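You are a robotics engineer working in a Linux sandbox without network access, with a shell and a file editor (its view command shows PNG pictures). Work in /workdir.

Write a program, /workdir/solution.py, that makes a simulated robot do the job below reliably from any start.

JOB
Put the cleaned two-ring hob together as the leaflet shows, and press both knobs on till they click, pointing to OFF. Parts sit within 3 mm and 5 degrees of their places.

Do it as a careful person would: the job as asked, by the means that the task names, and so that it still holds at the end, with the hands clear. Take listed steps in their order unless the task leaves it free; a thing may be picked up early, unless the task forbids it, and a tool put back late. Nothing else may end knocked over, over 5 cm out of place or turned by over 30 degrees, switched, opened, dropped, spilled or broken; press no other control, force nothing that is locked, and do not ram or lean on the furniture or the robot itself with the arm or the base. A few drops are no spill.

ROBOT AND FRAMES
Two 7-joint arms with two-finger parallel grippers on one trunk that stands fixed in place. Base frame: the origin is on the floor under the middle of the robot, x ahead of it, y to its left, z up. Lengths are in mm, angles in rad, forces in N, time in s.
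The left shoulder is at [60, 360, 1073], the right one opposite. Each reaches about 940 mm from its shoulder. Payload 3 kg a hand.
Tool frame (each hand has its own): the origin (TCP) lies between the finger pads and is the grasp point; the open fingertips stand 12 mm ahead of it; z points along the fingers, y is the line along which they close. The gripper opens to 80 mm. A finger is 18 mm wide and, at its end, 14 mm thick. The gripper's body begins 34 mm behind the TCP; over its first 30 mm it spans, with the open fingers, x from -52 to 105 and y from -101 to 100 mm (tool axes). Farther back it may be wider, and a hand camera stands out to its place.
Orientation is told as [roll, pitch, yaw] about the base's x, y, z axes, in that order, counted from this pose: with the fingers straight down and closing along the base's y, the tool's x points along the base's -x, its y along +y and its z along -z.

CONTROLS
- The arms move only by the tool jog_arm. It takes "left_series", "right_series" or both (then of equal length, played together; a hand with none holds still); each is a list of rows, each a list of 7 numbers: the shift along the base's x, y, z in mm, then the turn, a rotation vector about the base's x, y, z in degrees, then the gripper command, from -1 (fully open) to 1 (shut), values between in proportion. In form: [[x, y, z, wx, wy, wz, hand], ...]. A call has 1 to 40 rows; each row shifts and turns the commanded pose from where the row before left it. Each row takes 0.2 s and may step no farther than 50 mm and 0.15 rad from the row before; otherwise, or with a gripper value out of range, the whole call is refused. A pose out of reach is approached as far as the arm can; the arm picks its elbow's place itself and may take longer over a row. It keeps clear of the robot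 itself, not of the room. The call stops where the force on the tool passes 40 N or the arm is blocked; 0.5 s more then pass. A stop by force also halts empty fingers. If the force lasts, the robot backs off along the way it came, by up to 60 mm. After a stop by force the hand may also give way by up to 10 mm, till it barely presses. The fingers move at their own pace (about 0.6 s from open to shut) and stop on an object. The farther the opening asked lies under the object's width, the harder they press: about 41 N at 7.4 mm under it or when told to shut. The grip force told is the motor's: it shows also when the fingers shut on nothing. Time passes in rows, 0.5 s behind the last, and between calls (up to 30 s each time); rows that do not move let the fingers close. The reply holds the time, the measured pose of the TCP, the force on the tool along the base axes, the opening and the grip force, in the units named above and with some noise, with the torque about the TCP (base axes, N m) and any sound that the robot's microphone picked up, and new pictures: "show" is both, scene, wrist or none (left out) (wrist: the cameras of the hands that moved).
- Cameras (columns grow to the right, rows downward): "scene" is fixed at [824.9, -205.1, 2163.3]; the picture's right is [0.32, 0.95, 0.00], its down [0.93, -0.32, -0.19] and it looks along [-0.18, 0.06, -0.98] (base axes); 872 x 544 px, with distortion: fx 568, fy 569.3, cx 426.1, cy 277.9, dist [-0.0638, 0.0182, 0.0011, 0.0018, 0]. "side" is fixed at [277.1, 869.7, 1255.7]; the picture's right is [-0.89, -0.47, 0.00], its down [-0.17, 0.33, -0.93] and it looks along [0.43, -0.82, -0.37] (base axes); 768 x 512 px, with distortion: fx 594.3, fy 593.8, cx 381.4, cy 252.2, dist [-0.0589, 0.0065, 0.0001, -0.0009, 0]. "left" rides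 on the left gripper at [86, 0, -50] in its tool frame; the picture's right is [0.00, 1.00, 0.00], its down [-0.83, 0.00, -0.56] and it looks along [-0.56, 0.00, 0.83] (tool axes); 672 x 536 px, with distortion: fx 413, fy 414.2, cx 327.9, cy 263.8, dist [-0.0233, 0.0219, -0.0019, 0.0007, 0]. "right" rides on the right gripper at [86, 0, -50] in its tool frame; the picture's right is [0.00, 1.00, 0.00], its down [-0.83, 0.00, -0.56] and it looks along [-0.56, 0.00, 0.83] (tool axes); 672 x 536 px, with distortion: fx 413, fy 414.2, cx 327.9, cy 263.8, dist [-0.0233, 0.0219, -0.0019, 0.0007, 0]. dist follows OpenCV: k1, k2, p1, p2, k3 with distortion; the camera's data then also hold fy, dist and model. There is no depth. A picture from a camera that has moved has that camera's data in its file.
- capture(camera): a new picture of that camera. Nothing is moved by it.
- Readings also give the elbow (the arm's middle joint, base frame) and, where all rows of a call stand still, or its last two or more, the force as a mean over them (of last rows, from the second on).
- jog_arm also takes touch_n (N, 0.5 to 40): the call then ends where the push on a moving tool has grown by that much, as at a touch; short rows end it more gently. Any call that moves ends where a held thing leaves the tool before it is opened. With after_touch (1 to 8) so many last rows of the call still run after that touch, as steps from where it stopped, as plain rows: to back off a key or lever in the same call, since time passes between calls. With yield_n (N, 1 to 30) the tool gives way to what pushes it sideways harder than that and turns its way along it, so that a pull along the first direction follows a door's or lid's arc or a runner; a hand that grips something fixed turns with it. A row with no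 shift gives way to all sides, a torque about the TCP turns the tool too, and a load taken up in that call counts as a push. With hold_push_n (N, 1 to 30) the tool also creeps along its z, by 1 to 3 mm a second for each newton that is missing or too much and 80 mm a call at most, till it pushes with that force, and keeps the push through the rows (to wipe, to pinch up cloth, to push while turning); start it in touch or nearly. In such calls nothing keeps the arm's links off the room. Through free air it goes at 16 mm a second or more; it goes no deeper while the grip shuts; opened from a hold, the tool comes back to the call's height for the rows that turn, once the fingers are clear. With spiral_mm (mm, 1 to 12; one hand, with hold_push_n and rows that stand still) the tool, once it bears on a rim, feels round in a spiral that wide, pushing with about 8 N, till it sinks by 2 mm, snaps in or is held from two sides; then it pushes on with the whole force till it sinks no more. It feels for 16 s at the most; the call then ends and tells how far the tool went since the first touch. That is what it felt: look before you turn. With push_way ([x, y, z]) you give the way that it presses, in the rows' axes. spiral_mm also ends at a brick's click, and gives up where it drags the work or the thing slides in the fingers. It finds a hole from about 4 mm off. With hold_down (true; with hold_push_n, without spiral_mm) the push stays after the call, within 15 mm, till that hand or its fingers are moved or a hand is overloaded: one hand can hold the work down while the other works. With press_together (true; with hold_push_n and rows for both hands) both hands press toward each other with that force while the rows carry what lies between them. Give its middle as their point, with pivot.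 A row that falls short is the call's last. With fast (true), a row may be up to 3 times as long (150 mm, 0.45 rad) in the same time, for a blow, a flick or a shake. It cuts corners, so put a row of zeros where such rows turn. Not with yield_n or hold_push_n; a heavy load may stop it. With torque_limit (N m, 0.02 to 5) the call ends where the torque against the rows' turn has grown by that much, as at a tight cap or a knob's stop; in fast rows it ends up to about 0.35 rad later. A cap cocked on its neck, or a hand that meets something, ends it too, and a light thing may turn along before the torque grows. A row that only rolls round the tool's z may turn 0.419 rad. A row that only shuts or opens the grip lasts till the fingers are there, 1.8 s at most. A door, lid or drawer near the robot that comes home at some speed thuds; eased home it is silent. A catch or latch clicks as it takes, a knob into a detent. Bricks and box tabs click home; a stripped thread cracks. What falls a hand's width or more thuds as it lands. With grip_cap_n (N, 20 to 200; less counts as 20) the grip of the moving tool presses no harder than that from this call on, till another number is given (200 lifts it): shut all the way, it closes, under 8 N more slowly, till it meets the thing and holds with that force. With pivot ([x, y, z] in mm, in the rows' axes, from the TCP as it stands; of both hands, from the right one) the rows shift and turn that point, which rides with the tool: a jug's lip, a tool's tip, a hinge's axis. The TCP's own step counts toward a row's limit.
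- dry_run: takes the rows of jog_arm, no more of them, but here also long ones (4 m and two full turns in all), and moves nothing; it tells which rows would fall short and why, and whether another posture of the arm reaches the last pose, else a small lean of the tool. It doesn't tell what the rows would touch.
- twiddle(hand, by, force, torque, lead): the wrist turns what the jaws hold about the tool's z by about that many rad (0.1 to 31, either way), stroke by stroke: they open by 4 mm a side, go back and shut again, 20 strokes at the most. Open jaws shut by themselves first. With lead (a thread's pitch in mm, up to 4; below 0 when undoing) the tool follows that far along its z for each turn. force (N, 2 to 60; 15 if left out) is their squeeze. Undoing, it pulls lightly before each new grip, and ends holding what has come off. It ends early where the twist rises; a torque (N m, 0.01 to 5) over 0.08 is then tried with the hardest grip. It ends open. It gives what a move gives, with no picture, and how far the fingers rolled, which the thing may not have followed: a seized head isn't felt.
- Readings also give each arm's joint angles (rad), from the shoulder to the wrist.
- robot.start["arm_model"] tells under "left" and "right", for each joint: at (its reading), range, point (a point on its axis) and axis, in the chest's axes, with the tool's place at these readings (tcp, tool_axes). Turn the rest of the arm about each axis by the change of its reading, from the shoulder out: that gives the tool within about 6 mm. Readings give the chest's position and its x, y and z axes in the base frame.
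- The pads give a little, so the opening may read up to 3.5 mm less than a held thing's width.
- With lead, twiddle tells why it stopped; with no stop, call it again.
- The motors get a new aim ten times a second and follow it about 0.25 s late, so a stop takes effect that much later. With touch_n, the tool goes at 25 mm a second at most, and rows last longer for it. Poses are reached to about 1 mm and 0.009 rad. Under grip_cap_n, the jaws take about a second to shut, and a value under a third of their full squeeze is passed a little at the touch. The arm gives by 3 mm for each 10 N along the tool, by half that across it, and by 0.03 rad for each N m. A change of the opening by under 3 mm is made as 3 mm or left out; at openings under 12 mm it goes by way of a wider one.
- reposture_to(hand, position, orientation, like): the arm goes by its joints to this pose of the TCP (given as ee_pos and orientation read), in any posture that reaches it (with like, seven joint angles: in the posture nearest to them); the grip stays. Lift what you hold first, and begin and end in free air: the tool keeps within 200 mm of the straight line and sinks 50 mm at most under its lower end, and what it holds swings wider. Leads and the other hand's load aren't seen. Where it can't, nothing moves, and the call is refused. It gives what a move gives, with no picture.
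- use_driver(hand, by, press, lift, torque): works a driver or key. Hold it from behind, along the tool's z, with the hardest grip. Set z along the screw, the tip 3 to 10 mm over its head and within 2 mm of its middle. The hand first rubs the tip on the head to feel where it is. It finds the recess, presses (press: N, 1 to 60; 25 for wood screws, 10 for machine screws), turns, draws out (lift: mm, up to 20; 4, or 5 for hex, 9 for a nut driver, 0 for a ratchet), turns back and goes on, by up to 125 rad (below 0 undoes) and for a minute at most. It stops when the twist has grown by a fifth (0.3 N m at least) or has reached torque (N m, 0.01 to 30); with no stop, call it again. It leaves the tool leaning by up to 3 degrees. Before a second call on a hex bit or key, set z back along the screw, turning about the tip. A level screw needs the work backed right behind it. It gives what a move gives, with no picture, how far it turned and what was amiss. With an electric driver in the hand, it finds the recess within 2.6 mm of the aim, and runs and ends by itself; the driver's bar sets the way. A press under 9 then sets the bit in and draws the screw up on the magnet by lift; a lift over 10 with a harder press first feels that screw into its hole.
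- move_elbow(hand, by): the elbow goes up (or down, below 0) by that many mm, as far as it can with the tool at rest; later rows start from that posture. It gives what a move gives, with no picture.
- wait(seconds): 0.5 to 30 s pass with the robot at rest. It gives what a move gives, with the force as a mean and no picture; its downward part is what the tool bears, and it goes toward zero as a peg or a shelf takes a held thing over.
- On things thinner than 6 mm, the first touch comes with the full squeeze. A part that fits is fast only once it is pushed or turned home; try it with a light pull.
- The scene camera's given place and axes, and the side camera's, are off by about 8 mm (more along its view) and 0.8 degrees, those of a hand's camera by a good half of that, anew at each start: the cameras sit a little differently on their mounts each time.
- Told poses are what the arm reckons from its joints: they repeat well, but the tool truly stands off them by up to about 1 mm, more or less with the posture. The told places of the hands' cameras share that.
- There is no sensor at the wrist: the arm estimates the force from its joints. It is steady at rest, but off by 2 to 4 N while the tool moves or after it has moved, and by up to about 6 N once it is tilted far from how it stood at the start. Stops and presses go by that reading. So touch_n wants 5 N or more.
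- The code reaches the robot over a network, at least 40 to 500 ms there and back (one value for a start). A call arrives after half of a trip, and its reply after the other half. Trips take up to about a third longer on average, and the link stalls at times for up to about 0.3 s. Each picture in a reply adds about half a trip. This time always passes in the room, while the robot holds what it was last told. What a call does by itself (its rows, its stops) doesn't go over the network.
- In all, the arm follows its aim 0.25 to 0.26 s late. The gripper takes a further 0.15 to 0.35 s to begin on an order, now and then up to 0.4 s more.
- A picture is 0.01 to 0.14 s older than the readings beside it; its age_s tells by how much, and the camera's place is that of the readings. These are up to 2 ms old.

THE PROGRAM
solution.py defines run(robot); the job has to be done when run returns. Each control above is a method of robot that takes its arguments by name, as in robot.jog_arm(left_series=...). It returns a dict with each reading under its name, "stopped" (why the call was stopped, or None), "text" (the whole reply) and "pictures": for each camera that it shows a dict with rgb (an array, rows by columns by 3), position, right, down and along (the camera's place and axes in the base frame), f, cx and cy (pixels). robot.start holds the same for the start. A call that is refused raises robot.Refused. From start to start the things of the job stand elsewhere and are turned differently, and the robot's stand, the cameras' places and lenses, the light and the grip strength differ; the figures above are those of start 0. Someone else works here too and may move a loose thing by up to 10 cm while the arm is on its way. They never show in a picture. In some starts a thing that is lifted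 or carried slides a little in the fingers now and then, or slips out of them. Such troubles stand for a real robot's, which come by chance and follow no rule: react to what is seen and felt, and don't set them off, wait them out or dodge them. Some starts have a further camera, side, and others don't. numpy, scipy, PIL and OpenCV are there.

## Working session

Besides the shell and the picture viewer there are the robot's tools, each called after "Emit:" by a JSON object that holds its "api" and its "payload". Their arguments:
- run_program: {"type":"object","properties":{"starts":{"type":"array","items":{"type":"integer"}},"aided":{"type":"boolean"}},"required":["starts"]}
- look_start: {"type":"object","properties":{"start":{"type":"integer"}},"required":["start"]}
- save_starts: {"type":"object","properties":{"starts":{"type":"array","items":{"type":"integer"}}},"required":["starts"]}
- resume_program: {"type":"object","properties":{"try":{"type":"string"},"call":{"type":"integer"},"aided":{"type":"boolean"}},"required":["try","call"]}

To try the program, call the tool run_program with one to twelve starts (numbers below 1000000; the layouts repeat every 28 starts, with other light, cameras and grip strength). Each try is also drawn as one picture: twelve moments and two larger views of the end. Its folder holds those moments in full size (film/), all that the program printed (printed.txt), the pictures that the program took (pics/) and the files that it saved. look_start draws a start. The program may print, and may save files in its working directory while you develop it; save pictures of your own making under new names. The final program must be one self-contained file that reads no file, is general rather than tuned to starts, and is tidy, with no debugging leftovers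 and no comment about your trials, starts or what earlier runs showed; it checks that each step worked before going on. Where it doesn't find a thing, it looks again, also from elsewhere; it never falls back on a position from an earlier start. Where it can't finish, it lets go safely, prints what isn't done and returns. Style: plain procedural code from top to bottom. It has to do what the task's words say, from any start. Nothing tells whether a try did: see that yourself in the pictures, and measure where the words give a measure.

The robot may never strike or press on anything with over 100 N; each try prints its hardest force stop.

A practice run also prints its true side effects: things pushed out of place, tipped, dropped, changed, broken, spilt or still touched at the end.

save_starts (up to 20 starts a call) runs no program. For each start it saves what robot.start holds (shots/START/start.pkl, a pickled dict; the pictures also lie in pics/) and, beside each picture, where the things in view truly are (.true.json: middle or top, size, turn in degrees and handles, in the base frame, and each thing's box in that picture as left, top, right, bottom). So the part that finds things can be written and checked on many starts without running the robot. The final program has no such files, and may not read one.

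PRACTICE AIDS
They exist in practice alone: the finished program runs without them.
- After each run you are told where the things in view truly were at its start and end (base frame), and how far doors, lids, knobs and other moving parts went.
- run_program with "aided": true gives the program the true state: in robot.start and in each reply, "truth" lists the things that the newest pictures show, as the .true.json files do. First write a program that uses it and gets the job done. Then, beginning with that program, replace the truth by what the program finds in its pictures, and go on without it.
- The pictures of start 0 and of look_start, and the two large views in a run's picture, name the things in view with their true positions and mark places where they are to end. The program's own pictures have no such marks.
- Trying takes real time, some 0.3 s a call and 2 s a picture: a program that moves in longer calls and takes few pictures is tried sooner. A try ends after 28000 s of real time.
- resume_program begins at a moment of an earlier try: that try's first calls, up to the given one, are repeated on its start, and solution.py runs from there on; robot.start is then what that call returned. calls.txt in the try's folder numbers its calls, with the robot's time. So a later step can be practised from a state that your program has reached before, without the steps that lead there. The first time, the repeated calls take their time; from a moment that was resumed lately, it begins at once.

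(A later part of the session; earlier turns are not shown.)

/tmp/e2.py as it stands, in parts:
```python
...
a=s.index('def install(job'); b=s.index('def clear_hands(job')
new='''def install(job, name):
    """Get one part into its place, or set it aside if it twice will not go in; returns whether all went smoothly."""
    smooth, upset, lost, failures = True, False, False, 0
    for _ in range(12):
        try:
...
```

```bash
cd /workdir && cat src/e_act.py | sed -n 1,330p
```

```text
# ---------------------------------------------------------------- moving

class Trouble(Exception):
    """A move or a check did not go as planned."""


class Lost(Trouble):
    """A part is not where it was thought to be."""


class Missing(Exception):
    """A part is nowhere to be seen, or cannot be got into its place."""


def hand_pose(job, hand):
    turn = Rotation.from_euler("xyz", job.reply[f"{hand}_orientation"]).as_rotvec()
    return frame(job.reply[f"{hand}_ee_pos"], np.degrees(turn))


def jog(job, hand, poses, gap=None, **options):
    """Send the hand through poses; returns whether it got through. A gap of 0 shuts the fingers."""
    if gap is not None:
        job.gaps[hand] = gap
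    rows, last = [], job.aims[hand]
    for pose in poses:
        shift, turn = (pose - last)[:3, 3], turn_of(pose @ inv(last))
        pieces = int(max(norm(shift) / 45, norm(turn) / 8)) + 1
        rows += [[*map(float, np.r_[shift, turn] / pieces), 1 - job.gaps[hand] / 40]] * pieces
        last = pose
    for first in range(0, len(rows), 40):
        job.reply = job.robot.jog_arm(**{f"{hand}_series": rows[first:first + 40]}, **options)
        job.sounds += [text for text in job.reply["text"].splitlines() if text.startswith("heard")]
        if job.reply["stopped"]:
            break
    now = hand_pose(job, hand)
    miss, twist = (now - last)[:3, 3], turn_of(now @ inv(last))
    arrived = not job.reply["stopped"] and norm(miss) < 4 and norm(twist) < 3
    job.aims[hand] = now.copy()
    if arrived and "hold_push_n" not in options:
        job.aims[hand][:3, 3] -= 0.7 * miss
        job.aims[hand][:3, :3] = frame(turn=-0.7 * twist)[:3, :3] @ now[:3, :3]
    if job.held and job.held[0] == hand:
        check_grip(job)
    return arrived


def is_gripped(job, hand, grips):
    return max(0.6, grips["width"] - 5) < job.reply[f"{hand}_finger_gap"] < grips["width"] + 5


def check_grip(job):
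    hand, name, grips, hold = job.held
    if "left the tool" in (job.reply["stopped"] or ""):
        job.reply = job.robot.wait(seconds=1)
    if not is_gripped(job, hand, grips):
        job.held, job.poses[name] = None, hand_pose(job, hand) @ inv(hold)
        raise Lost(f"the {name} has slipped out of the hand")


def move(job, hand, target, step=30, gap=None, **options):
    return jog(job, hand, list(between(hand, job.aims[hand], target, step)[1:]) + [target], gap, **options)


def set_fingers(job, hand, gap):
    jog(job, hand, [job.aims[hand]] * 3, gap)


def travel(job, hand, target, gap=None):
    """Go to target over everything in between; the other hand makes way first."""
    for other in SIDE:
        if other != hand and other not in job.parked:
            park(job, other)
    job.parked.discard(hand)
    go_over(job, hand, target, gap)


def go_over(job, hand, target, gap):
    if stretch(hand, target) > 730 or tilt_of(target) > 125:
        raise Trouble(f"the {hand} hand cannot reach there")
    route = plan_route(job, hand, target, max(job.gaps[hand], gap or 0, job.reply[f"{hand}_finger_gap"]))
    across, stride = [route[0]], 26 if job.held else 40
    for pose, following in zip(route[1:], route[2:]):
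        if norm((following - across[-1])[:3, 3]) > stride or norm(turn_of(following @ inv(across[-1]))) > 7.9:
            across.append(pose)
    rise = list(between(hand, job.aims[hand], route[0], 25)[1:])
    if norm((route[0] - job.aims[hand])[:3, 3]) > 5 and gap not in (None, job.gaps[hand]):
        jog(job, hand, rise)
        rise = []
    sink = list(between(hand, route[-1], target, 25))
    if not jog(job, hand, rise + across + [route[-1]] + sink + [target], gap):
        nearly_there = not job.reply["stopped"] and norm((target - job.aims[hand])[:3, 3]) < 30
        if not (nearly_there and move(job, hand, target)):
            job.failed.append(target)
            raise Trouble(f"the {hand} hand did not get where it was to go ({job.reply['stopped'] or 'out of reach'})")


def park(job, hand):
    go_over(job, hand, frame((500, 420 * SIDE[hand], 1090)), None if job.held and job.held[0] == hand else 80)
    job.parked.add(hand)


def swing(job, hand, position, pitch, **posture):
    """Move an arm by its joints, if the robot finds a way; it swings wide, so only from well above everything."""
    job.parked.discard(hand)
    if job.aims[hand][2, 3] > 1075:
        with suppress(job.robot.Refused):
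            job.reply = job.robot.reposture_to(hand=hand, position=position, orientation=[0, pitch, 0], **posture)
            job.aims[hand] = hand_pose(job, hand)


def mend_postures(job):
    """Bring an arm whose shoulder has wound round, or whose wrist has flipped over, back to an easy posture."""
    for hand, side in SIDE.items():
        for shoulder, x in grid((0.3, 0, -0.3), (560, 620, 500)).tolist():
            joints = job.reply[f"{hand}_joint angles"]
            if abs(joints[4]) > 2 or joints[5] < 0:
                y = float(np.clip(job.aims[hand][1, 3] + 90 * side, -420, 420))
                move(job, hand, raised(job.aims[hand], np.clip(1080 - job.aims[hand][2, 3], 0, 100)))
                move(job, hand, frame((650, job.aims[hand][1, 3], 1200), -69 * Y))
                swing(job, hand, [x + 140, y, 1110 - 60 * shoulder], -1.2)
            elif max(abs(joints[0]), abs(joints[2])) < (1.7 if joints[1] > 0.2 else 0.55):
                break
            elif hand not in job.parked:
                with suppress(Trouble):
                    park(job, hand)
            swing(job, hand, [x, 420 * side, 1130], 0, like=[0, shoulder, 0, 2, 0, 1.2, 0])


# ---------------------------------------------------------------- looking

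def snapshot(job, hand):
    picture = job.robot.capture(camera=hand)["pictures"][hand]
    return make_view(picture, hand_pose(job, hand), job.mounts[hand], job.reply[f"{hand}_finger_gap"])


def photograph(job, hand):
    return hide_fingers(snapshot(job, hand))


def look_at(job, hand, spot, distance, yaw=None, pitch=0, gap=80):
    """Bring the hand's camera to look at a spot from this distance, as near to that yaw and pitch as it can."""
    yaw = yaw_of(job.aims[hand]) if yaw is None else yaw
    yaws, pitches, farther = grid(np.arange(-180, 180, 10), (0, -10, -20, -30), (-30, 0, 30, 60)).T
    poses = turned(Z, yaw + yaws) @ turned(Y, pitch + pitches)
    camera = poses @ job.mounts[hand]
    poses[:, :3, 3] = spot - camera[:, :3, 3] - (distance + farther)[:, None] * camera[:, :3, 2]
    cost = pose_cost(hand, raised(poses, -15), gap, height_maps(job))
    _, y, z = place_points(inv(job.hobs[hand]), place_points(poses, 275 * Z[None])[:, 0]).T
    cost += 100 * ((stretch(hand, poses) > 710) | ((y < SHELF[0] + 70) & (z > SHELF[1] - 25)))
    cost += 0.03 * abs(yaws) + 0.05 * abs(pitches) + 0.05 * abs(farther) + shunned(job, poses)
    if cost.min() > 100:
        raise Trouble(f"the {hand} hand cannot look there")
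    travel(job, hand, poses[cost.argmin()], gap)


def told_mount(job, hand):
    picture = job.robot.capture(camera=hand)["pictures"][hand]
    axes = Rotation.from_matrix(np.array([picture["right"], picture["down"], picture["along"]]).T)
    return inv(hand_pose(job, hand)) @ frame(picture["position"], np.degrees(axes.as_rotvec()))


def locate_hob(job):
    """Find the hob from above with the right hand."""
    move(job, "left", frame((480, 430, 1150)), 40, 80)
    job.parked.add("left")
    for x, y, pitch in ((520, -120, 8), (520, -300, 8), (520, 60, 8), (600, -120, 8), (450, -120, 0)):
        move(job, "right", frame((x, y, 1180), pitch * Y), 40, 80)
        job.mounts["right"] = find_mount(snapshot(job, "right"), job.mounts["right"])
        view = photograph(job, "right")
        score, hob = find_hob(view)
        if score > 0.55:
            job.hobs = {hand: hob for hand in SIDE}
            return
    raise Trouble("the hob was not found")


def calibrate_hand(job, hand):
    """Find how this hand's camera really sits, and where this hand sees the hob."""
    side = SIDE[hand]
    own, other = FIXTURES[:2][::side]
    for attempt in range(3):
        views, finger_views, first = [], [], job.mounts[hand]
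        for fixture, yaw, gap in ((own, 0, 80), (own, 70, 40), (FIXTURES[2 + (side < 0)], -70, 20), (other, -25, 60)):
            shape, place = fixture
            spot = (job.hobs[hand] @ place)[:3, 3] + 6 * Z
            far = stretch(hand, frame(spot + (0, 0, 75))) > 725
            look_at(job, hand, spot, 260 if far else 145, side * yaw + 10 * attempt, gap=gap)
            view = snapshot(job, hand)
            if not views:
                job.mounts[hand] = find_mount(view, first)
                view["eye"] = inv(view["tool"] @ job.mounts[hand])
            finger_views.append(view)
            views.append(hide_fingers(dict(view, clear=view["clear"].copy())))
            height_doubt = 1 if len(views) > 2 else 3
            _, seen = fit(views[-1], shape, job.hobs[hand] @ place, (3, 3, height_doubt, 0.01, 0.01, 0.01))
            if len(views) == 1:
                job.hobs[hand] = seen @ inv(place)
            if len(views) == 3:
                pivot = (job.hobs[hand] @ own[1])[:3, 3]
                was, now = (job.hobs[hand] @ place)[:3, 3] - pivot, seen[:3, 3] - pivot
                angle = np.degrees(np.arctan2(np.cross(was, now)[2], was @ now))
                job.hobs[hand] = frame(pivot, angle * Z) @ frame(-pivot) @ job.hobs[hand]
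            if len(views) > 1:
                job.mounts[hand], job.hobs[hand] = calibrate(views, finger_views, job.mounts[hand], job.hobs[hand])
        for view in views + finger_views:
            view["eye"] = inv(view["tool"] @ job.mounts[hand])
        scores = [max(quality(view, shape, job.hobs[hand] @ place) for shape, place in FIXTURES) for view in views]
        if min(scores) > 0.55 and np.mean([quality(v, finger_shape(v["gap"]), v["tool"]) for v in finger_views]) > 0.6:
            return
        job.mounts[hand] = first
    raise Trouble(f"the {hand} camera could not be calibrated")


def sort_out(hob, matches):
    """Share the matches (name, quality, pose) out among the parts, one part to a spot."""
    names, places = list(STEPS), []
    table, poses = np.zeros((len(names), len(matches))), {}
    for name, score, pose in sorted(matches, key=lambda match: -match[1]):
        middle, radius = (pose @ frame(10 * Z))[:3, 3], SHAPES[name]["radius"]
        if score < 0.55 or any(norm((pose - hob @ place)[:2, 3]) < 25 for _, place in FIXTURES):
            continue
        same = [i for i, (spot, size) in enumerate(places)
                if norm((spot - middle)[:2]) < 0.8 * (size + radius) and 0.5 < size / radius < 2]
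        if not same:
            places.append((middle, radius))
        cell = names.index(name), (same or [len(places) - 1])[0]
        if cell not in poses:
            table[cell], poses[cell] = score - 0.5, pose
    found = {names[cell[0]]: poses[cell] for cell in zip(*linear_sum_assignment(-table)) if cell in poses}
    knobs = sorted((found.pop(name) for name in names[-2:] if name in found), key=lambda pose: -pose[1, 3])
    return {**found, **dict(zip(names[-2:] if knobs and knobs[0][1, 3] > hob[1, 3] else names[:-3:-1], knobs))}


OUTLOOKS = np.array([(-90, 390), (-90, 590), (-90, -390), (-90, -630),
                     (-90, -800), (-60, -130), (-60, 130), (60, -700), (60, -420), (60, 420)])


def overview(job, spot, yaw=0, pitch=12):
    """The hand that is best placed to see the counter or the hob round a spot, and its view of it."""
    spot = np.append(spot[:2], max(floor_at(job.hobs["right"], spot[None])[0], job.hobs["right"][2, 3] + COUNTER))
    hand = min(SIDE, key=lambda hand: stretch(hand, frame(spot)) + 60 * (hand in job.parked))
    look_at(job, hand, spot, 320, yaw, pitch)
    return hand, photograph(job, hand)


def survey(job):
    """Find all parts on the counter; one that is not seen clearly is sought from close by."""
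    hob, matches = job.hobs["right"], []
    views = [overview(job, place_points(hob, np.array([[x, y, 0]]))[0])[1] for x, y in OUTLOOKS[:4]]
    for name, shape in SHAPES.items():
        guesses = guesses_in_view(job, shape, (0,))
        matches += [(name, *match) for view in views for match in search(view, shape, guesses, 4, 1.5)]
    job.poses = sort_out(hob, matches)
    for name in STEPS:
        if name not in job.poses:
            find_again(job, name)


def without_known(job, hand, view):
    """The view without the edges of the hob and of the parts whose places are known."""
    for name, pose in job.poses.items():
        if name not in job.seated and 0 < quality(view, SHAPES[name], pose) < 0.6:
            score, pose = fit(view, SHAPES[name], pose, (6, 6, 1.5, 2, 2, 6))
            job.poses[name] = pose if score > 0.65 else job.poses[name]
    for shape, pose in things(job, hand):
        hide_edges(view, shape, pose)
    return view


def is_its_twin(job, name, pose):
    """The knobs are alike: whether a match for one of them lies where the other one is known to be."""
    return name.endswith("knob") and any(other.endswith("knob") and other != name and norm(
        ((pose - known) @ SHAPES[name]["middle"])[:3, 3]) < 26 for other, known in job.poses.items())


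def likely_poses(job, view, name):
    """Poses in which a view seems to show a part, the likeliest first."""
    shape, doubtful = SHAPES[name], []
    for tilts in likely_tilts(shape):
        for score, pose in search(view, shape, guesses_in_view(job, shape, tilts), 6, 4):
            if score > 0.5 and is_resting(job, shape, pose, 10) and not is_its_twin(job, name, pose):
                if score > 0.66:
                    yield pose
                else:
                    doubtful.append((score, pose))
    yield from (pose for _, pose in sorted(doubtful, key=lambda match: -match[0])[:3])


def find_again(job, name):
    """Look for a part, first where it was last, and make sure of it from close by."""
    shape, hob, tried, best = SHAPES[name], job.hobs["right"], [], (0, None)
    outlooks = list(place_points(hob, np.c_[OUTLOOKS, np.zeros(len(OUTLOOKS))]))
    last = job.poses.pop(name, None)
    if last is not None:
        near = np.array([min(last[0, 3], hob[0, 3] + 90) - 20, last[1, 3], 0])
        outlooks = [near] * 3 + sorted(outlooks, key=lambda spot: norm((spot - near)[:2]))
    for count, spot in enumerate(outlooks):
        try:
            hand, view = overview(job, spot, *((0, 12), (50, -5), (-50, -5))[count % 3])
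            for pose in likely_poses(job, without_known(job, hand, view), name):
                if sum(norm((pose - other)[:3, 2:] * (25, 1)) < 12 for other in tried) < 2:
                    tried.append(pose)
                    middle = (pose @ shape["middle"])[:3, 3]
                    look_at(job, hand, middle, 110 + 1.6 * shape["radius"], (0, -50, 50)[count % 3])
                    close_view = without_known(job, hand, photograph(job, hand))
                    score, pose = fit_lying(close_view, shape, pose)
                    score *= credit(close_view, pose)
                    if score > best[0] and is_resting(job, shape, pose, 6) and not is_its_twin(job, name, pose):
                        best = score, pose
                if best[0] > 0.66:
                    break
        except Trouble as trouble:
            print(f"{name}: {trouble}")
        if best[0] > max(0.66 - 0.03 * count, 0.55):
            job.poses[name] = best[1]
            return
    raise Missing(f"the {name} was not found")


def measure_hold(job, other_holds=()):
    """See how the part sits in the hand now."""
    hand, name, grips, hold = job.held
    view = photograph(job, hand)
    score, pose = fit_held(view, SHAPES[name], [hold, *other_holds], 4 if name.endswith("head") else 1)
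    job.poses[name] = pose if score > 0.35 else view["tool"] @ inv(hold)
    job.held = hand, name, grips, inv(job.poses[name]) @ view["tool"]
```

```bash
cd /workdir && cat src/e_act.py | sed -n 330,610p
```

```text
# ---------------------------------------------------------------- the job

def close_on(job, hand, name, pick, grips):
    """Come in along the last stretch, feeling for anything in the way, and shut the fingers on the part."""
    move(job, hand, pick, 3, grips["opening"], touch_n=8)
    if norm((hand_pose(job, hand) - pick)[:3, 3]) > 3.5:
        job.failed.append(pick)
        raise Trouble(f"the fingers met something on their way to the {name}")
    set_fingers(job, hand, 0)
    if not is_gripped(job, hand, grips):
        job.failed.append(pick)
        set_fingers(job, hand, grips["opening"])
        raise Trouble(f"the fingers did not close on the {name}")


def pick_up(job, name):
    """Hover over a part until it lies where it is expected, then grip and lift it."""
    shape, seen_from = SHAPES[name], None
    for attempt in range(6):
        plan = plan_pick(job, name, 0.5 + attempt)
        if plan is None:
            other = in_the_way(job, name)
            if other:
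                move_aside(job, other)
            raise Lost(f"there was no room to grip the {name}")
        hand, pick, grips, hold = plan
        hover = raised(pick, 35)
        if (seen_from == hand and norm((hover - job.aims[hand])[:3, 3]) < 8
                and norm(turn_of(hover @ inv(job.aims[hand]))) < 12):
            break
        travel(job, hand, hover, grips["opening"])
        score, pose = fit_lying(photograph(job, hand), shape, job.poses[name])
        confirmed = attempt > 0 and norm((pose - job.poses[name])[:3, 2:] * (15, 1)) < 3.5
        least = 0.33 if confirmed else 0.56 - 0.025 * attempt
        seen_from = hand if score > least and not is_its_twin(job, name, pose) else None
        if seen_from:
            job.poses[name] = pose
        else:
            find_again(job, name)
            mend_postures(job)
    else:
        raise Trouble(f"the {name} was not seen well enough to grip it")
    move(job, hand, raised(pick, 28), gap=grips["opening"])
    close_on(job, hand, name, pick, grips)
    job.held, job.picked_at = (hand, name, grips, hold), pick
    as_it_lay = inv(job.poses[name]) @ hand_pose(job, hand)
    move(job, hand, raised(pick, 25), 10)
    measure_hold(job, [as_it_lay])


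def hand_over(job):
    """Turn the held part the right way up: the hands face each other, and the other one takes it by its top."""
    giver, name, held_by, hold = job.held
    taker, shape = "right" if giver == "left" else "left", SHAPES[name]
    meeting = np.array([job.hobs["right"][0, 3] - 85, 0, job.hobs["right"][2, 3] + 125 + 1.6 * shape["radius"]])
    facing = {hand: frame(meeting, -90 * side * X) @ turned(Z, -45) for hand, side in SIDE.items()}
    options = [(grips, pose) for grips in STEPS[name]["grips"] if grips["use"] != "hand over"
               for pose in grips["poses"] if pose[2, 2] > 0.999 and (grips["width"] > 30 or shape["radius"] > 40)]
    grips, new_hold = min(options, key=lambda option: 3 * (option[0]["use"] != "seat") + norm(
        turn_of(inv(facing[giver]) @ facing[taker] @ inv(option[1]) @ hold)))
    travel(job, giver, facing[taker] @ inv(new_hold) @ hold)
    measure_hold(job)
    job.parked.discard(taker)
    try:
        go_over(job, taker, facing[taker] @ frame(130 * Z), grips["opening"])
        move(job, taker, job.poses[name] @ new_hold @ frame(40 * Z))
        score, pose = fit(photograph(job, taker), shape, job.poses[name], (2, 2, 2, 2, 2, 2))
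        close_on(job, taker, name, (pose if score > 0.5 else job.poses[name]) @ new_hold, grips)
        job.held = taker, name, grips, new_hold
        set_fingers(job, giver, held_by["opening"])
    finally:
        for hand in sorted(SIDE, key=lambda hand: bool(job.held) and job.held[0] == hand):
            if not job.held or job.held[0] != hand:
                move(job, hand, job.aims[hand] @ frame(130 * Z), 15)
                park(job, hand)
    measure_hold(job)


def lower_into(job, hand, target, way_in):
    """Lower the held part until it bears; returns how far it still is above target."""
    move(job, hand, raised(target, way_in + 4))
    move(job, hand, raised(target, -2.5), 2, touch_n=6)
    if (hand_pose(job, hand) - target)[2, 3] > 2.5:
        move(job, hand, raised(target, -2.5), 1.5, touch_n=8)
    return (hand_pose(job, hand) - target)[2, 3]


def press_knob(job, hand, above):
    """Press the knob on until it clicks, feeling for the spindle if it is not on it yet."""
    for force in (24, 30):
        if not clicked(job):
            search_for_it = {"spiral_mm": 4} if above > 4 else {}
            before = hand_pose(job, hand)[2, 3]
            jog(job, hand, [job.aims[hand]] * 15, hold_push_n=force, **search_for_it)
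            above -= before - hand_pose(job, hand)[2, 3]
    return clicked(job)


def clicked(job):
    return any("snap" in sound or "click" in sound for sound in job.sounds)


def put_down(job, to_seat):
    """Carry the held part to its seat, or to a spot from which it can be seated, and let go of it there."""
    for _ in range(4):
        goal, seating = plan_put(job, to_seat)
        hand, name, grips, hold = job.held
        way_in = STEPS[name]["way in"] if seating else 4
        hover = raised(goal @ hold, way_in + 10)
        if norm((hover - job.aims[hand])[:3, 3]) < 4 and norm(turn_of(hover @ inv(job.aims[hand]))) < 5:
            break
        travel(job, hand, hover)
        measure_hold(job)
    else:
        raise Trouble(f"the {name} does not keep still in the hand")
    job.sounds = []
    above = lower_into(job, hand, goal @ hold, way_in)
    if seating and name.endswith("knob"):
        if not press_knob(job, hand, above):
            raise Trouble(f"the {name} did not click")
    elif seating and above > 3:
        jog(job, hand, [job.aims[hand]] * 10, hold_push_n=8, spiral_mm=3)
        if (hand_pose(job, hand) - goal @ hold)[2, 3] > 3:
            raise Trouble(f"the {name} does not go down into its place")
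    job.held, job.poses[name] = None, hand_pose(job, hand) @ inv(hold)
    set_fingers(job, hand, release_gap(grips))
    move(job, hand, job.aims[hand] @ frame(25 * Z), 8)


def move_aside(job, name):
    """Set a part that is in the way down on a free spot."""
    for _ in range(3):
        try:
            if not job.held:
                pick_up(job, name)
            return put_down(job, to_seat=False)
        except Trouble as trouble:
            print(f"{name}: {trouble}")
            back_off(job)
            if isinstance(trouble, Lost):
                find_again(job, name)
    raise Missing(f"the {name} could not be moved out of the way")


def distance_from_seat(job, name):
    return norm((job.poses[name] - job.hobs["right"] @ STEPS[name]["seat"])[:3, 3])


def sits_right(job, hand, name):
    shape, off = SHAPES[name], inv(job.hobs[hand] @ STEPS[name]["seat"]) @ job.poses[name]
    askew = abs(wrap(yaw_of(off), shape["period"])) if shape["period"] else 0
    rise = np.sin(np.radians(tilt_of(off))) * shape["radius"]
    return norm(off[:2, 3]) < 2.6 and abs(off[2, 3]) < 2.8 and askew < 4 and rise < 2.6 and tilt_of(off) < 6


def check_seat(job, name):
    """Look whether a part sits in its place; it takes two looks to say that it does not."""
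    shape, spot = SHAPES[name], (job.poses[name] @ SHAPES[name]["middle"])[:3, 3]
    hand, amiss = min(SIDE, key=lambda hand: stretch(hand, frame(spot)) + 150 * (hand in job.parked)), 0
    for turn in (0, 50, -100):
        look_at(job, hand, spot, 95 + 1.6 * shape["radius"], yaw_of(job.aims[hand]) + turn)
        score, pose = fit_lying(photograph(job, hand), shape, job.poses[name])
        if score > 0.55:
            job.poses[name] = pose
            if sits_right(job, hand, name):
                return True
            amiss += 1
        if amiss == 2:
            break
    if not amiss:
        raise Lost(f"the {name} is not seen in its place")
    return False


def back_off(job):
    for hand in set(SIDE) - job.parked:
        if not job.held and job.reply[f"{hand}_finger_gap"] < 12:
            set_fingers(job, hand, 15)
        if job.aims[hand][2, 3] < job.hobs[hand][2, 3] + 120:
            move(job, hand, raised(job.aims[hand], 25), 10)


def install(job, name):
    """Get one part into its place, or set it aside if it twice will not go in; returns whether all went smoothly."""
    smooth, upset, lost, failures = True, False, False, 0
    for _ in range(12):
        try:
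            if upset:
                back_off(job)
            mend_postures(job)
            if lost:
                find_again(job, name)
            upset = lost = False
            if job.held:
                measure_hold(job)
            else:
                if distance_from_seat(job, name) < 8:
                    if check_seat(job, name):
                        job.seated.append(name)
                        return smooth
                    smooth, failures = False, failures + 1
                pick_up(job, name)
            if job.held[2]["use"] == "hand over" and failures < 2:
                hand_over(job)
                mend_postures(job)
            put_down(job, to_seat=failures < 2)
            if failures >= 2:
                return False
        except Trouble as trouble:
            print(f"{name}: {trouble}")
            smooth, upset, lost = False, True, lost or isinstance(trouble, Lost)
            failures += bool(job.held)
    raise Missing(f"the {name} could not be put in its place")


def has_shifted(job, name):
    try:
        return not check_seat(job, name)
    except Trouble as trouble:
        print(f"{name}: {trouble}")
        back_off(job)
        return isinstance(trouble, Lost)


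def look_over(job):
    """Check the seated parts that show. One that has shifted is due anew, and what lies over it is taken off."""
    for name in reversed(STEPS):
        cover = STEPS[name]["hidden by"]
        if name in job.seated and not (cover and distance_from_seat(job, cover) < 45) and has_shifted(job, name):
            pile = [other for other in job.seated[job.seated.index(name):]
                    if norm((STEPS[other]["seat"] - STEPS[name]["seat"])[:2, 3]) < 1]
            job.seated = [other for other in job.seated if other not in pile]
            for other in reversed(pile[1:]):
                move_aside(job, other)


def assemble(job):
    """Take the leaflet's steps in order; look over the work after each mishap, and at the end."""
    for _ in range(len(STEPS) + 12):
        smooth = install(job, next(name for name in STEPS if name not in job.seated))
        if not smooth or len(job.seated) == len(STEPS):
            look_over(job)
        if len(job.seated) == len(STEPS):
            return


def clear_hands(job):
    """Set down what is still held, and take both hands out of the way."""
    for _ in range(4):
        try:
            mend_postures(job)
            if job.held:
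                put_down(job, to_seat=False)
            for hand in set(SIDE) - job.parked:
                park(job, hand)
            return
        except (Trouble, job.robot.Refused) as trouble:
            print(f"Clearing the hands: {trouble}")


def run(robot):
    job = SimpleNamespace(robot=robot, reply=robot.start, gaps={hand: 80 for hand in SIDE}, parked=set(), hobs={},
                          poses={}, seated=[], held=None, picked_at=None, failed=[], sounds=[])
    job.aims = {hand: hand_pose(job, hand) for hand in SIDE}
    job.mounts = {hand: told_mount(job, hand) for hand in SIDE}
    try:
        locate_hob(job)
        for hand in ("right", "left"):
            calibrate_hand(job, hand)
        survey(job)
        assemble(job)
    except (Trouble, Missing, robot.Refused) as trouble:
        print(f"Stopped: {trouble}")
    if job.hobs:
        clear_hands(job)
    left = [name for name in STEPS if name not in job.seated]
    print("Not done: " + ", ".join(left) if left else "The hob is put together.")
```

```bash
cd /workdir && cat runs/042_start1133/printed.txt; sed -n 140,200p runs/042_start1133/calls.txt | cut -c1-150 | tr '\n' ';'; echo; ls runs/042_start1133/pics | grep png | tr '\n' ' '; cat dev/h.py
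```

```text
large burner cap: the large burner cap does not go down into its place
left knob: the left knob has slipped out of the hand
The hob is put together.
140 353.2 s jog_arm;141 354.6 s jog_arm;142 356.5 s jog_arm;143 356.8 s capture;144 361.7 s jog_arm;145 366.2 s jog_arm;146 366.5 s capture;147 368.1 s jog_arm;148 371.2 s jog_arm;149 373.0 s jog_arm;150 374.6 s jog_arm;151 374.9 s capture;152 382.0 s jog_arm;153 382.3 s capture;154 383.9 s jog_arm;155 386.6 s jog_arm;156 388.4 s jog_arm;157 390.2 s jog_arm;158 392.5 s reposture_to;159 394.8 s jog_arm;160 395.9 s jog_arm;161 398.3 s jog_arm;162 398.5 s capture;163 402.8 s jog_arm;164 407.6 s jog_arm;165 407.9 s capture;166 409.6 s jog_arm;167 412.6 s jog_arm;168 414.4 s jog_arm;169 416.0 s jog_arm;170 416.3 s capture;171 422.7 s jog_arm;172 422.9 s capture;173 424.6 s jog_arm;174 426.8 s jog_arm;175 428.6 s jog_arm;176 446.0 s jog_arm;177 447.6 s jog_arm;178 447.8 s capture;179 450.3 s jog_arm;180 450.7 s capture;181 452.3 s jog_arm;182 454.7 s jog_arm;183 456.2 s jog_arm;184 458.1 s jog_arm;185 459.4 s jog_arm;186 461.3 s jog_arm;187 461.6 s capture;188 464.0 s jog_arm;189 464.3 s capture;190 469.2 s jog_arm;191 473.0 s jog_arm;192 473.3 s capture;193 475.9 s jog_arm;194 476.2 s capture;195 480.0 s jog_arm;196 480.3 s capture;197 487.6 s jog_arm;198 487.9 s capture;199 489.4 s jog_arm;200 492.4 s jog_arm;
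000_left.png 000_right.png 000_scene.png 000_side.png 001_left.png 002_right.png 005_right.png 007_right.png 010_right.png 012_right.png 016_right.png 018_right.png 021_right.png 024_right.png 027_right.png 029_right.png 035_left.png 038_left.png 041_left.png 045_left.png 048_left.png 050_left.png 054_right.png 057_right.png 061_left.png 067_left.png 070_left.png 078_left.png 082_right.png 088_right.png 091_right.png 099_right.png 102_right.png 107_right.png 111_right.png 119_right.png 122_left.png 128_left.png 131_left.png 141_right.png 146_right.png 149_right.png 157_right.png 160_left.png 166_left.png 168_left.png 176_left.png 179_right.png 185_right.png 187_right.png 197_right.png 200_left.png 206_left.png 208_left.png 215_left.png 217_left.png 224_left.png 226_left.png 230_right.png 232_right.png 234_right.png 236_right.png 241_right.png 244_right.png 251_right.png 254_left.png 260_left.png 262_left.png 269_left.png 273_right.png 278_right.png 280_right.png 287_right.png 290_right.png 292_right.png 297_right.png 300_right.png 302_right.png 310_right.png 313_left.png 318_left.png 326_left.png 328_left.png 331_left.png 336_left.png 338_left.png 347_left.png 349_left.png 351_left.png 354_right.png 356_right.png 359_right.png 361_right.png 363_right.png 368_right.png 370_right.png 379_right.png 381_right.png 383_right.png 385_right.png 387_right.png 389_right.png 391_right.png 393_right.png import sys,pickle,glob,time,os
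src=''.join(open(f).read() for f in sorted(glob.glob('/workdir/src/[a-y]_*.py')))
exec(compile(src,'src','exec'))
DOWN0=np.diag([-1.,1,-1,1])
def ld(f):
    p=pickle.load(open(f,'rb'))
    if p['rgb'].ndim<3: p['rgb']=cv2.imdecode(p['rgb'],1)
    if 'reading' in p:
        h=p['hand']; r=p['reading']; T=np.eye(4); T[:3,:3]=Rotation.from_euler('xyz',r[h+'_orientation']).as_matrix(); T[:3,3]=r[h+'_ee_pos']; p['tool']=T; p['gap']=r[h+'_finger_gap']
    elif 'tool' not in p:
        T=np.eye(4); T[:3,:3]=p['tcp'][1]@DOWN0[:3,:3]; T[:3,3]=p['tcp'][0]; p['tool']=T
    C=np.eye(4); u,s,vt=np.linalg.svd(np.array([p['right'],p['down'],p['along']]).T); C[:3,:3]=u@vt; C[:3,3]=p['position']; p['told']=C
    return p
M0=DOWN0@frame([86.2,0,-51.1],[-26.82,-26.82,87.1])
def draw(p,view,items,crop=None,size=450,text=''):
    lens=np.array([[p["f"],0,p["cx"]],[0,p["fy"],p["cy"]],[0,0,1]])
    im=cv2.undistort(p['rgb'],lens,np.array(p['dist']))[:,:,::-1]; im=(255*(im/255.)**.7).astype(np.uint8)
    im[view['clear']==0]=im[view['clear']==0]*.6+[60,0,0]
    uv=[project(view,place_points(view['eye']@pose,in_sight(sh,view['eye']@pose)[0][:,:3])) for sh,pose in items]
    uv=np.vstack(uv+[np.zeros((0,2))]); uv=uv[(uv[:,0]>0)&(uv[:,0]<672)&(uv[:,1]>0)&(uv[:,1]<536)]
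    if crop and len(uv): lo=uv.min(0);hi=uv.max(0);c=(lo+hi)/2;h=(hi-lo).max()/2+12; H=size
    else: c=np.array([336,268.]);h=336; H=int(size*536/672)
    s=size/2/h; M=np.array([[s,0,size/2-c[0]*s],[0,s,H/2-c[1]*s]])
    im=cv2.warpAffine(im,M,(size,H),flags=cv2.INTER_CUBIC)
    for u in uv@M[:,:2].T+M[:,2]: cv2.circle(im,(int(u[0]*8),int(u[1]*8)),8 if crop else 4,(0,0,255),-1,cv2.LINE_AA,3)
    cv2.putText(im,text,(3,12),0,.45,(0,255,255),1); return im
def sheet(ims,cols,f='/tmp/a.png'):
    ims=list(ims); H=max(i.shape[0] for i in ims); ims=[np.pad(i,((0,H-i.shape[0]),(0,0),(0,0))) for i in ims]
    while len(ims)%cols: ims.append(ims[0]*0)
    cv2.imwrite(f,np.vstack([np.hstack(ims[i:i+cols]) for i in range(0,len(ims),cols)]))
np.set_printoptions(precision=2,suppress=True,linewidth=200)
if os.path.exists('/workdir/dev/gv.pkl'): MOUNT={k:M0@frame(4*v[:3],.3*v[3:6]) for k,v in pickle.load(open('/workdir/dev/gv.pkl','rb')).items()}
def true_pose(t):
    n=t['name']; c=np.array(t['centre'],float); yaw=t['yaw']+90; T=frame([c[0],c[1],t['foot_top_z'][0]],Z*yaw)
    return T@frame([5,0,0]) if 'head' in n else T
def key(t): return 'left knob' if 'knob' in t['name'] else t['name']
def lv(run,n):
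    p=pickle.load(open(glob.glob(f'/workdir/runs/{run}*/v{n:03d}.pkl')[0] if '*' in run or not os.path.isdir('/workdir/runs/'+run) else f'/workdir/runs/{run}/v{n:03d}.pkl','rb'))
    p['rgb']=cv2.imdecode(p['rgb'],1)
    return p,hide_fingers(make_view(p,p['tool'],p['mount'],p['gap']))
def tpose(p,name):
    T=[t for t in p['truth'] if t['name']==name or ('knob' in name and 'knob' in t['name'])]
    if not T: return None
    t=min(T,key=lambda t:norm(t['centre']-p['tool'][:3,3]))
    return frame(t['centre'],Z*(t['yaw']+90))@frame([5 if 'head' in name else 0,0,-SHAPES[name]['middle'][2,3]])
```

```bash
cd /workdir && rm -f /tmp/a.png && python3 - <<'EOF'
import cv2,numpy as np
d='runs/042_start1133/pics/'
fs=['200_left','206_left','208_left','215_left','217_left','224_left','226_left','230_right','232_right','234_right','236_right','241_right']
ims=[]
for f in fs:
    im=cv2.imread(d+f+'.png'); im=(255*(im/255.)**.7).astype(np.uint8); im=cv2.resize(im,(448,357)); cv2.putText(im,f,(4,16),0,.55,(0,255,255),1); ims.append(im)
cv2.imwrite('/tmp/a.png',np.vstack([np.hstack(ims[i:i+4]) for i in range(0,12,4)]))
EOF
```

```text
(no output)
```

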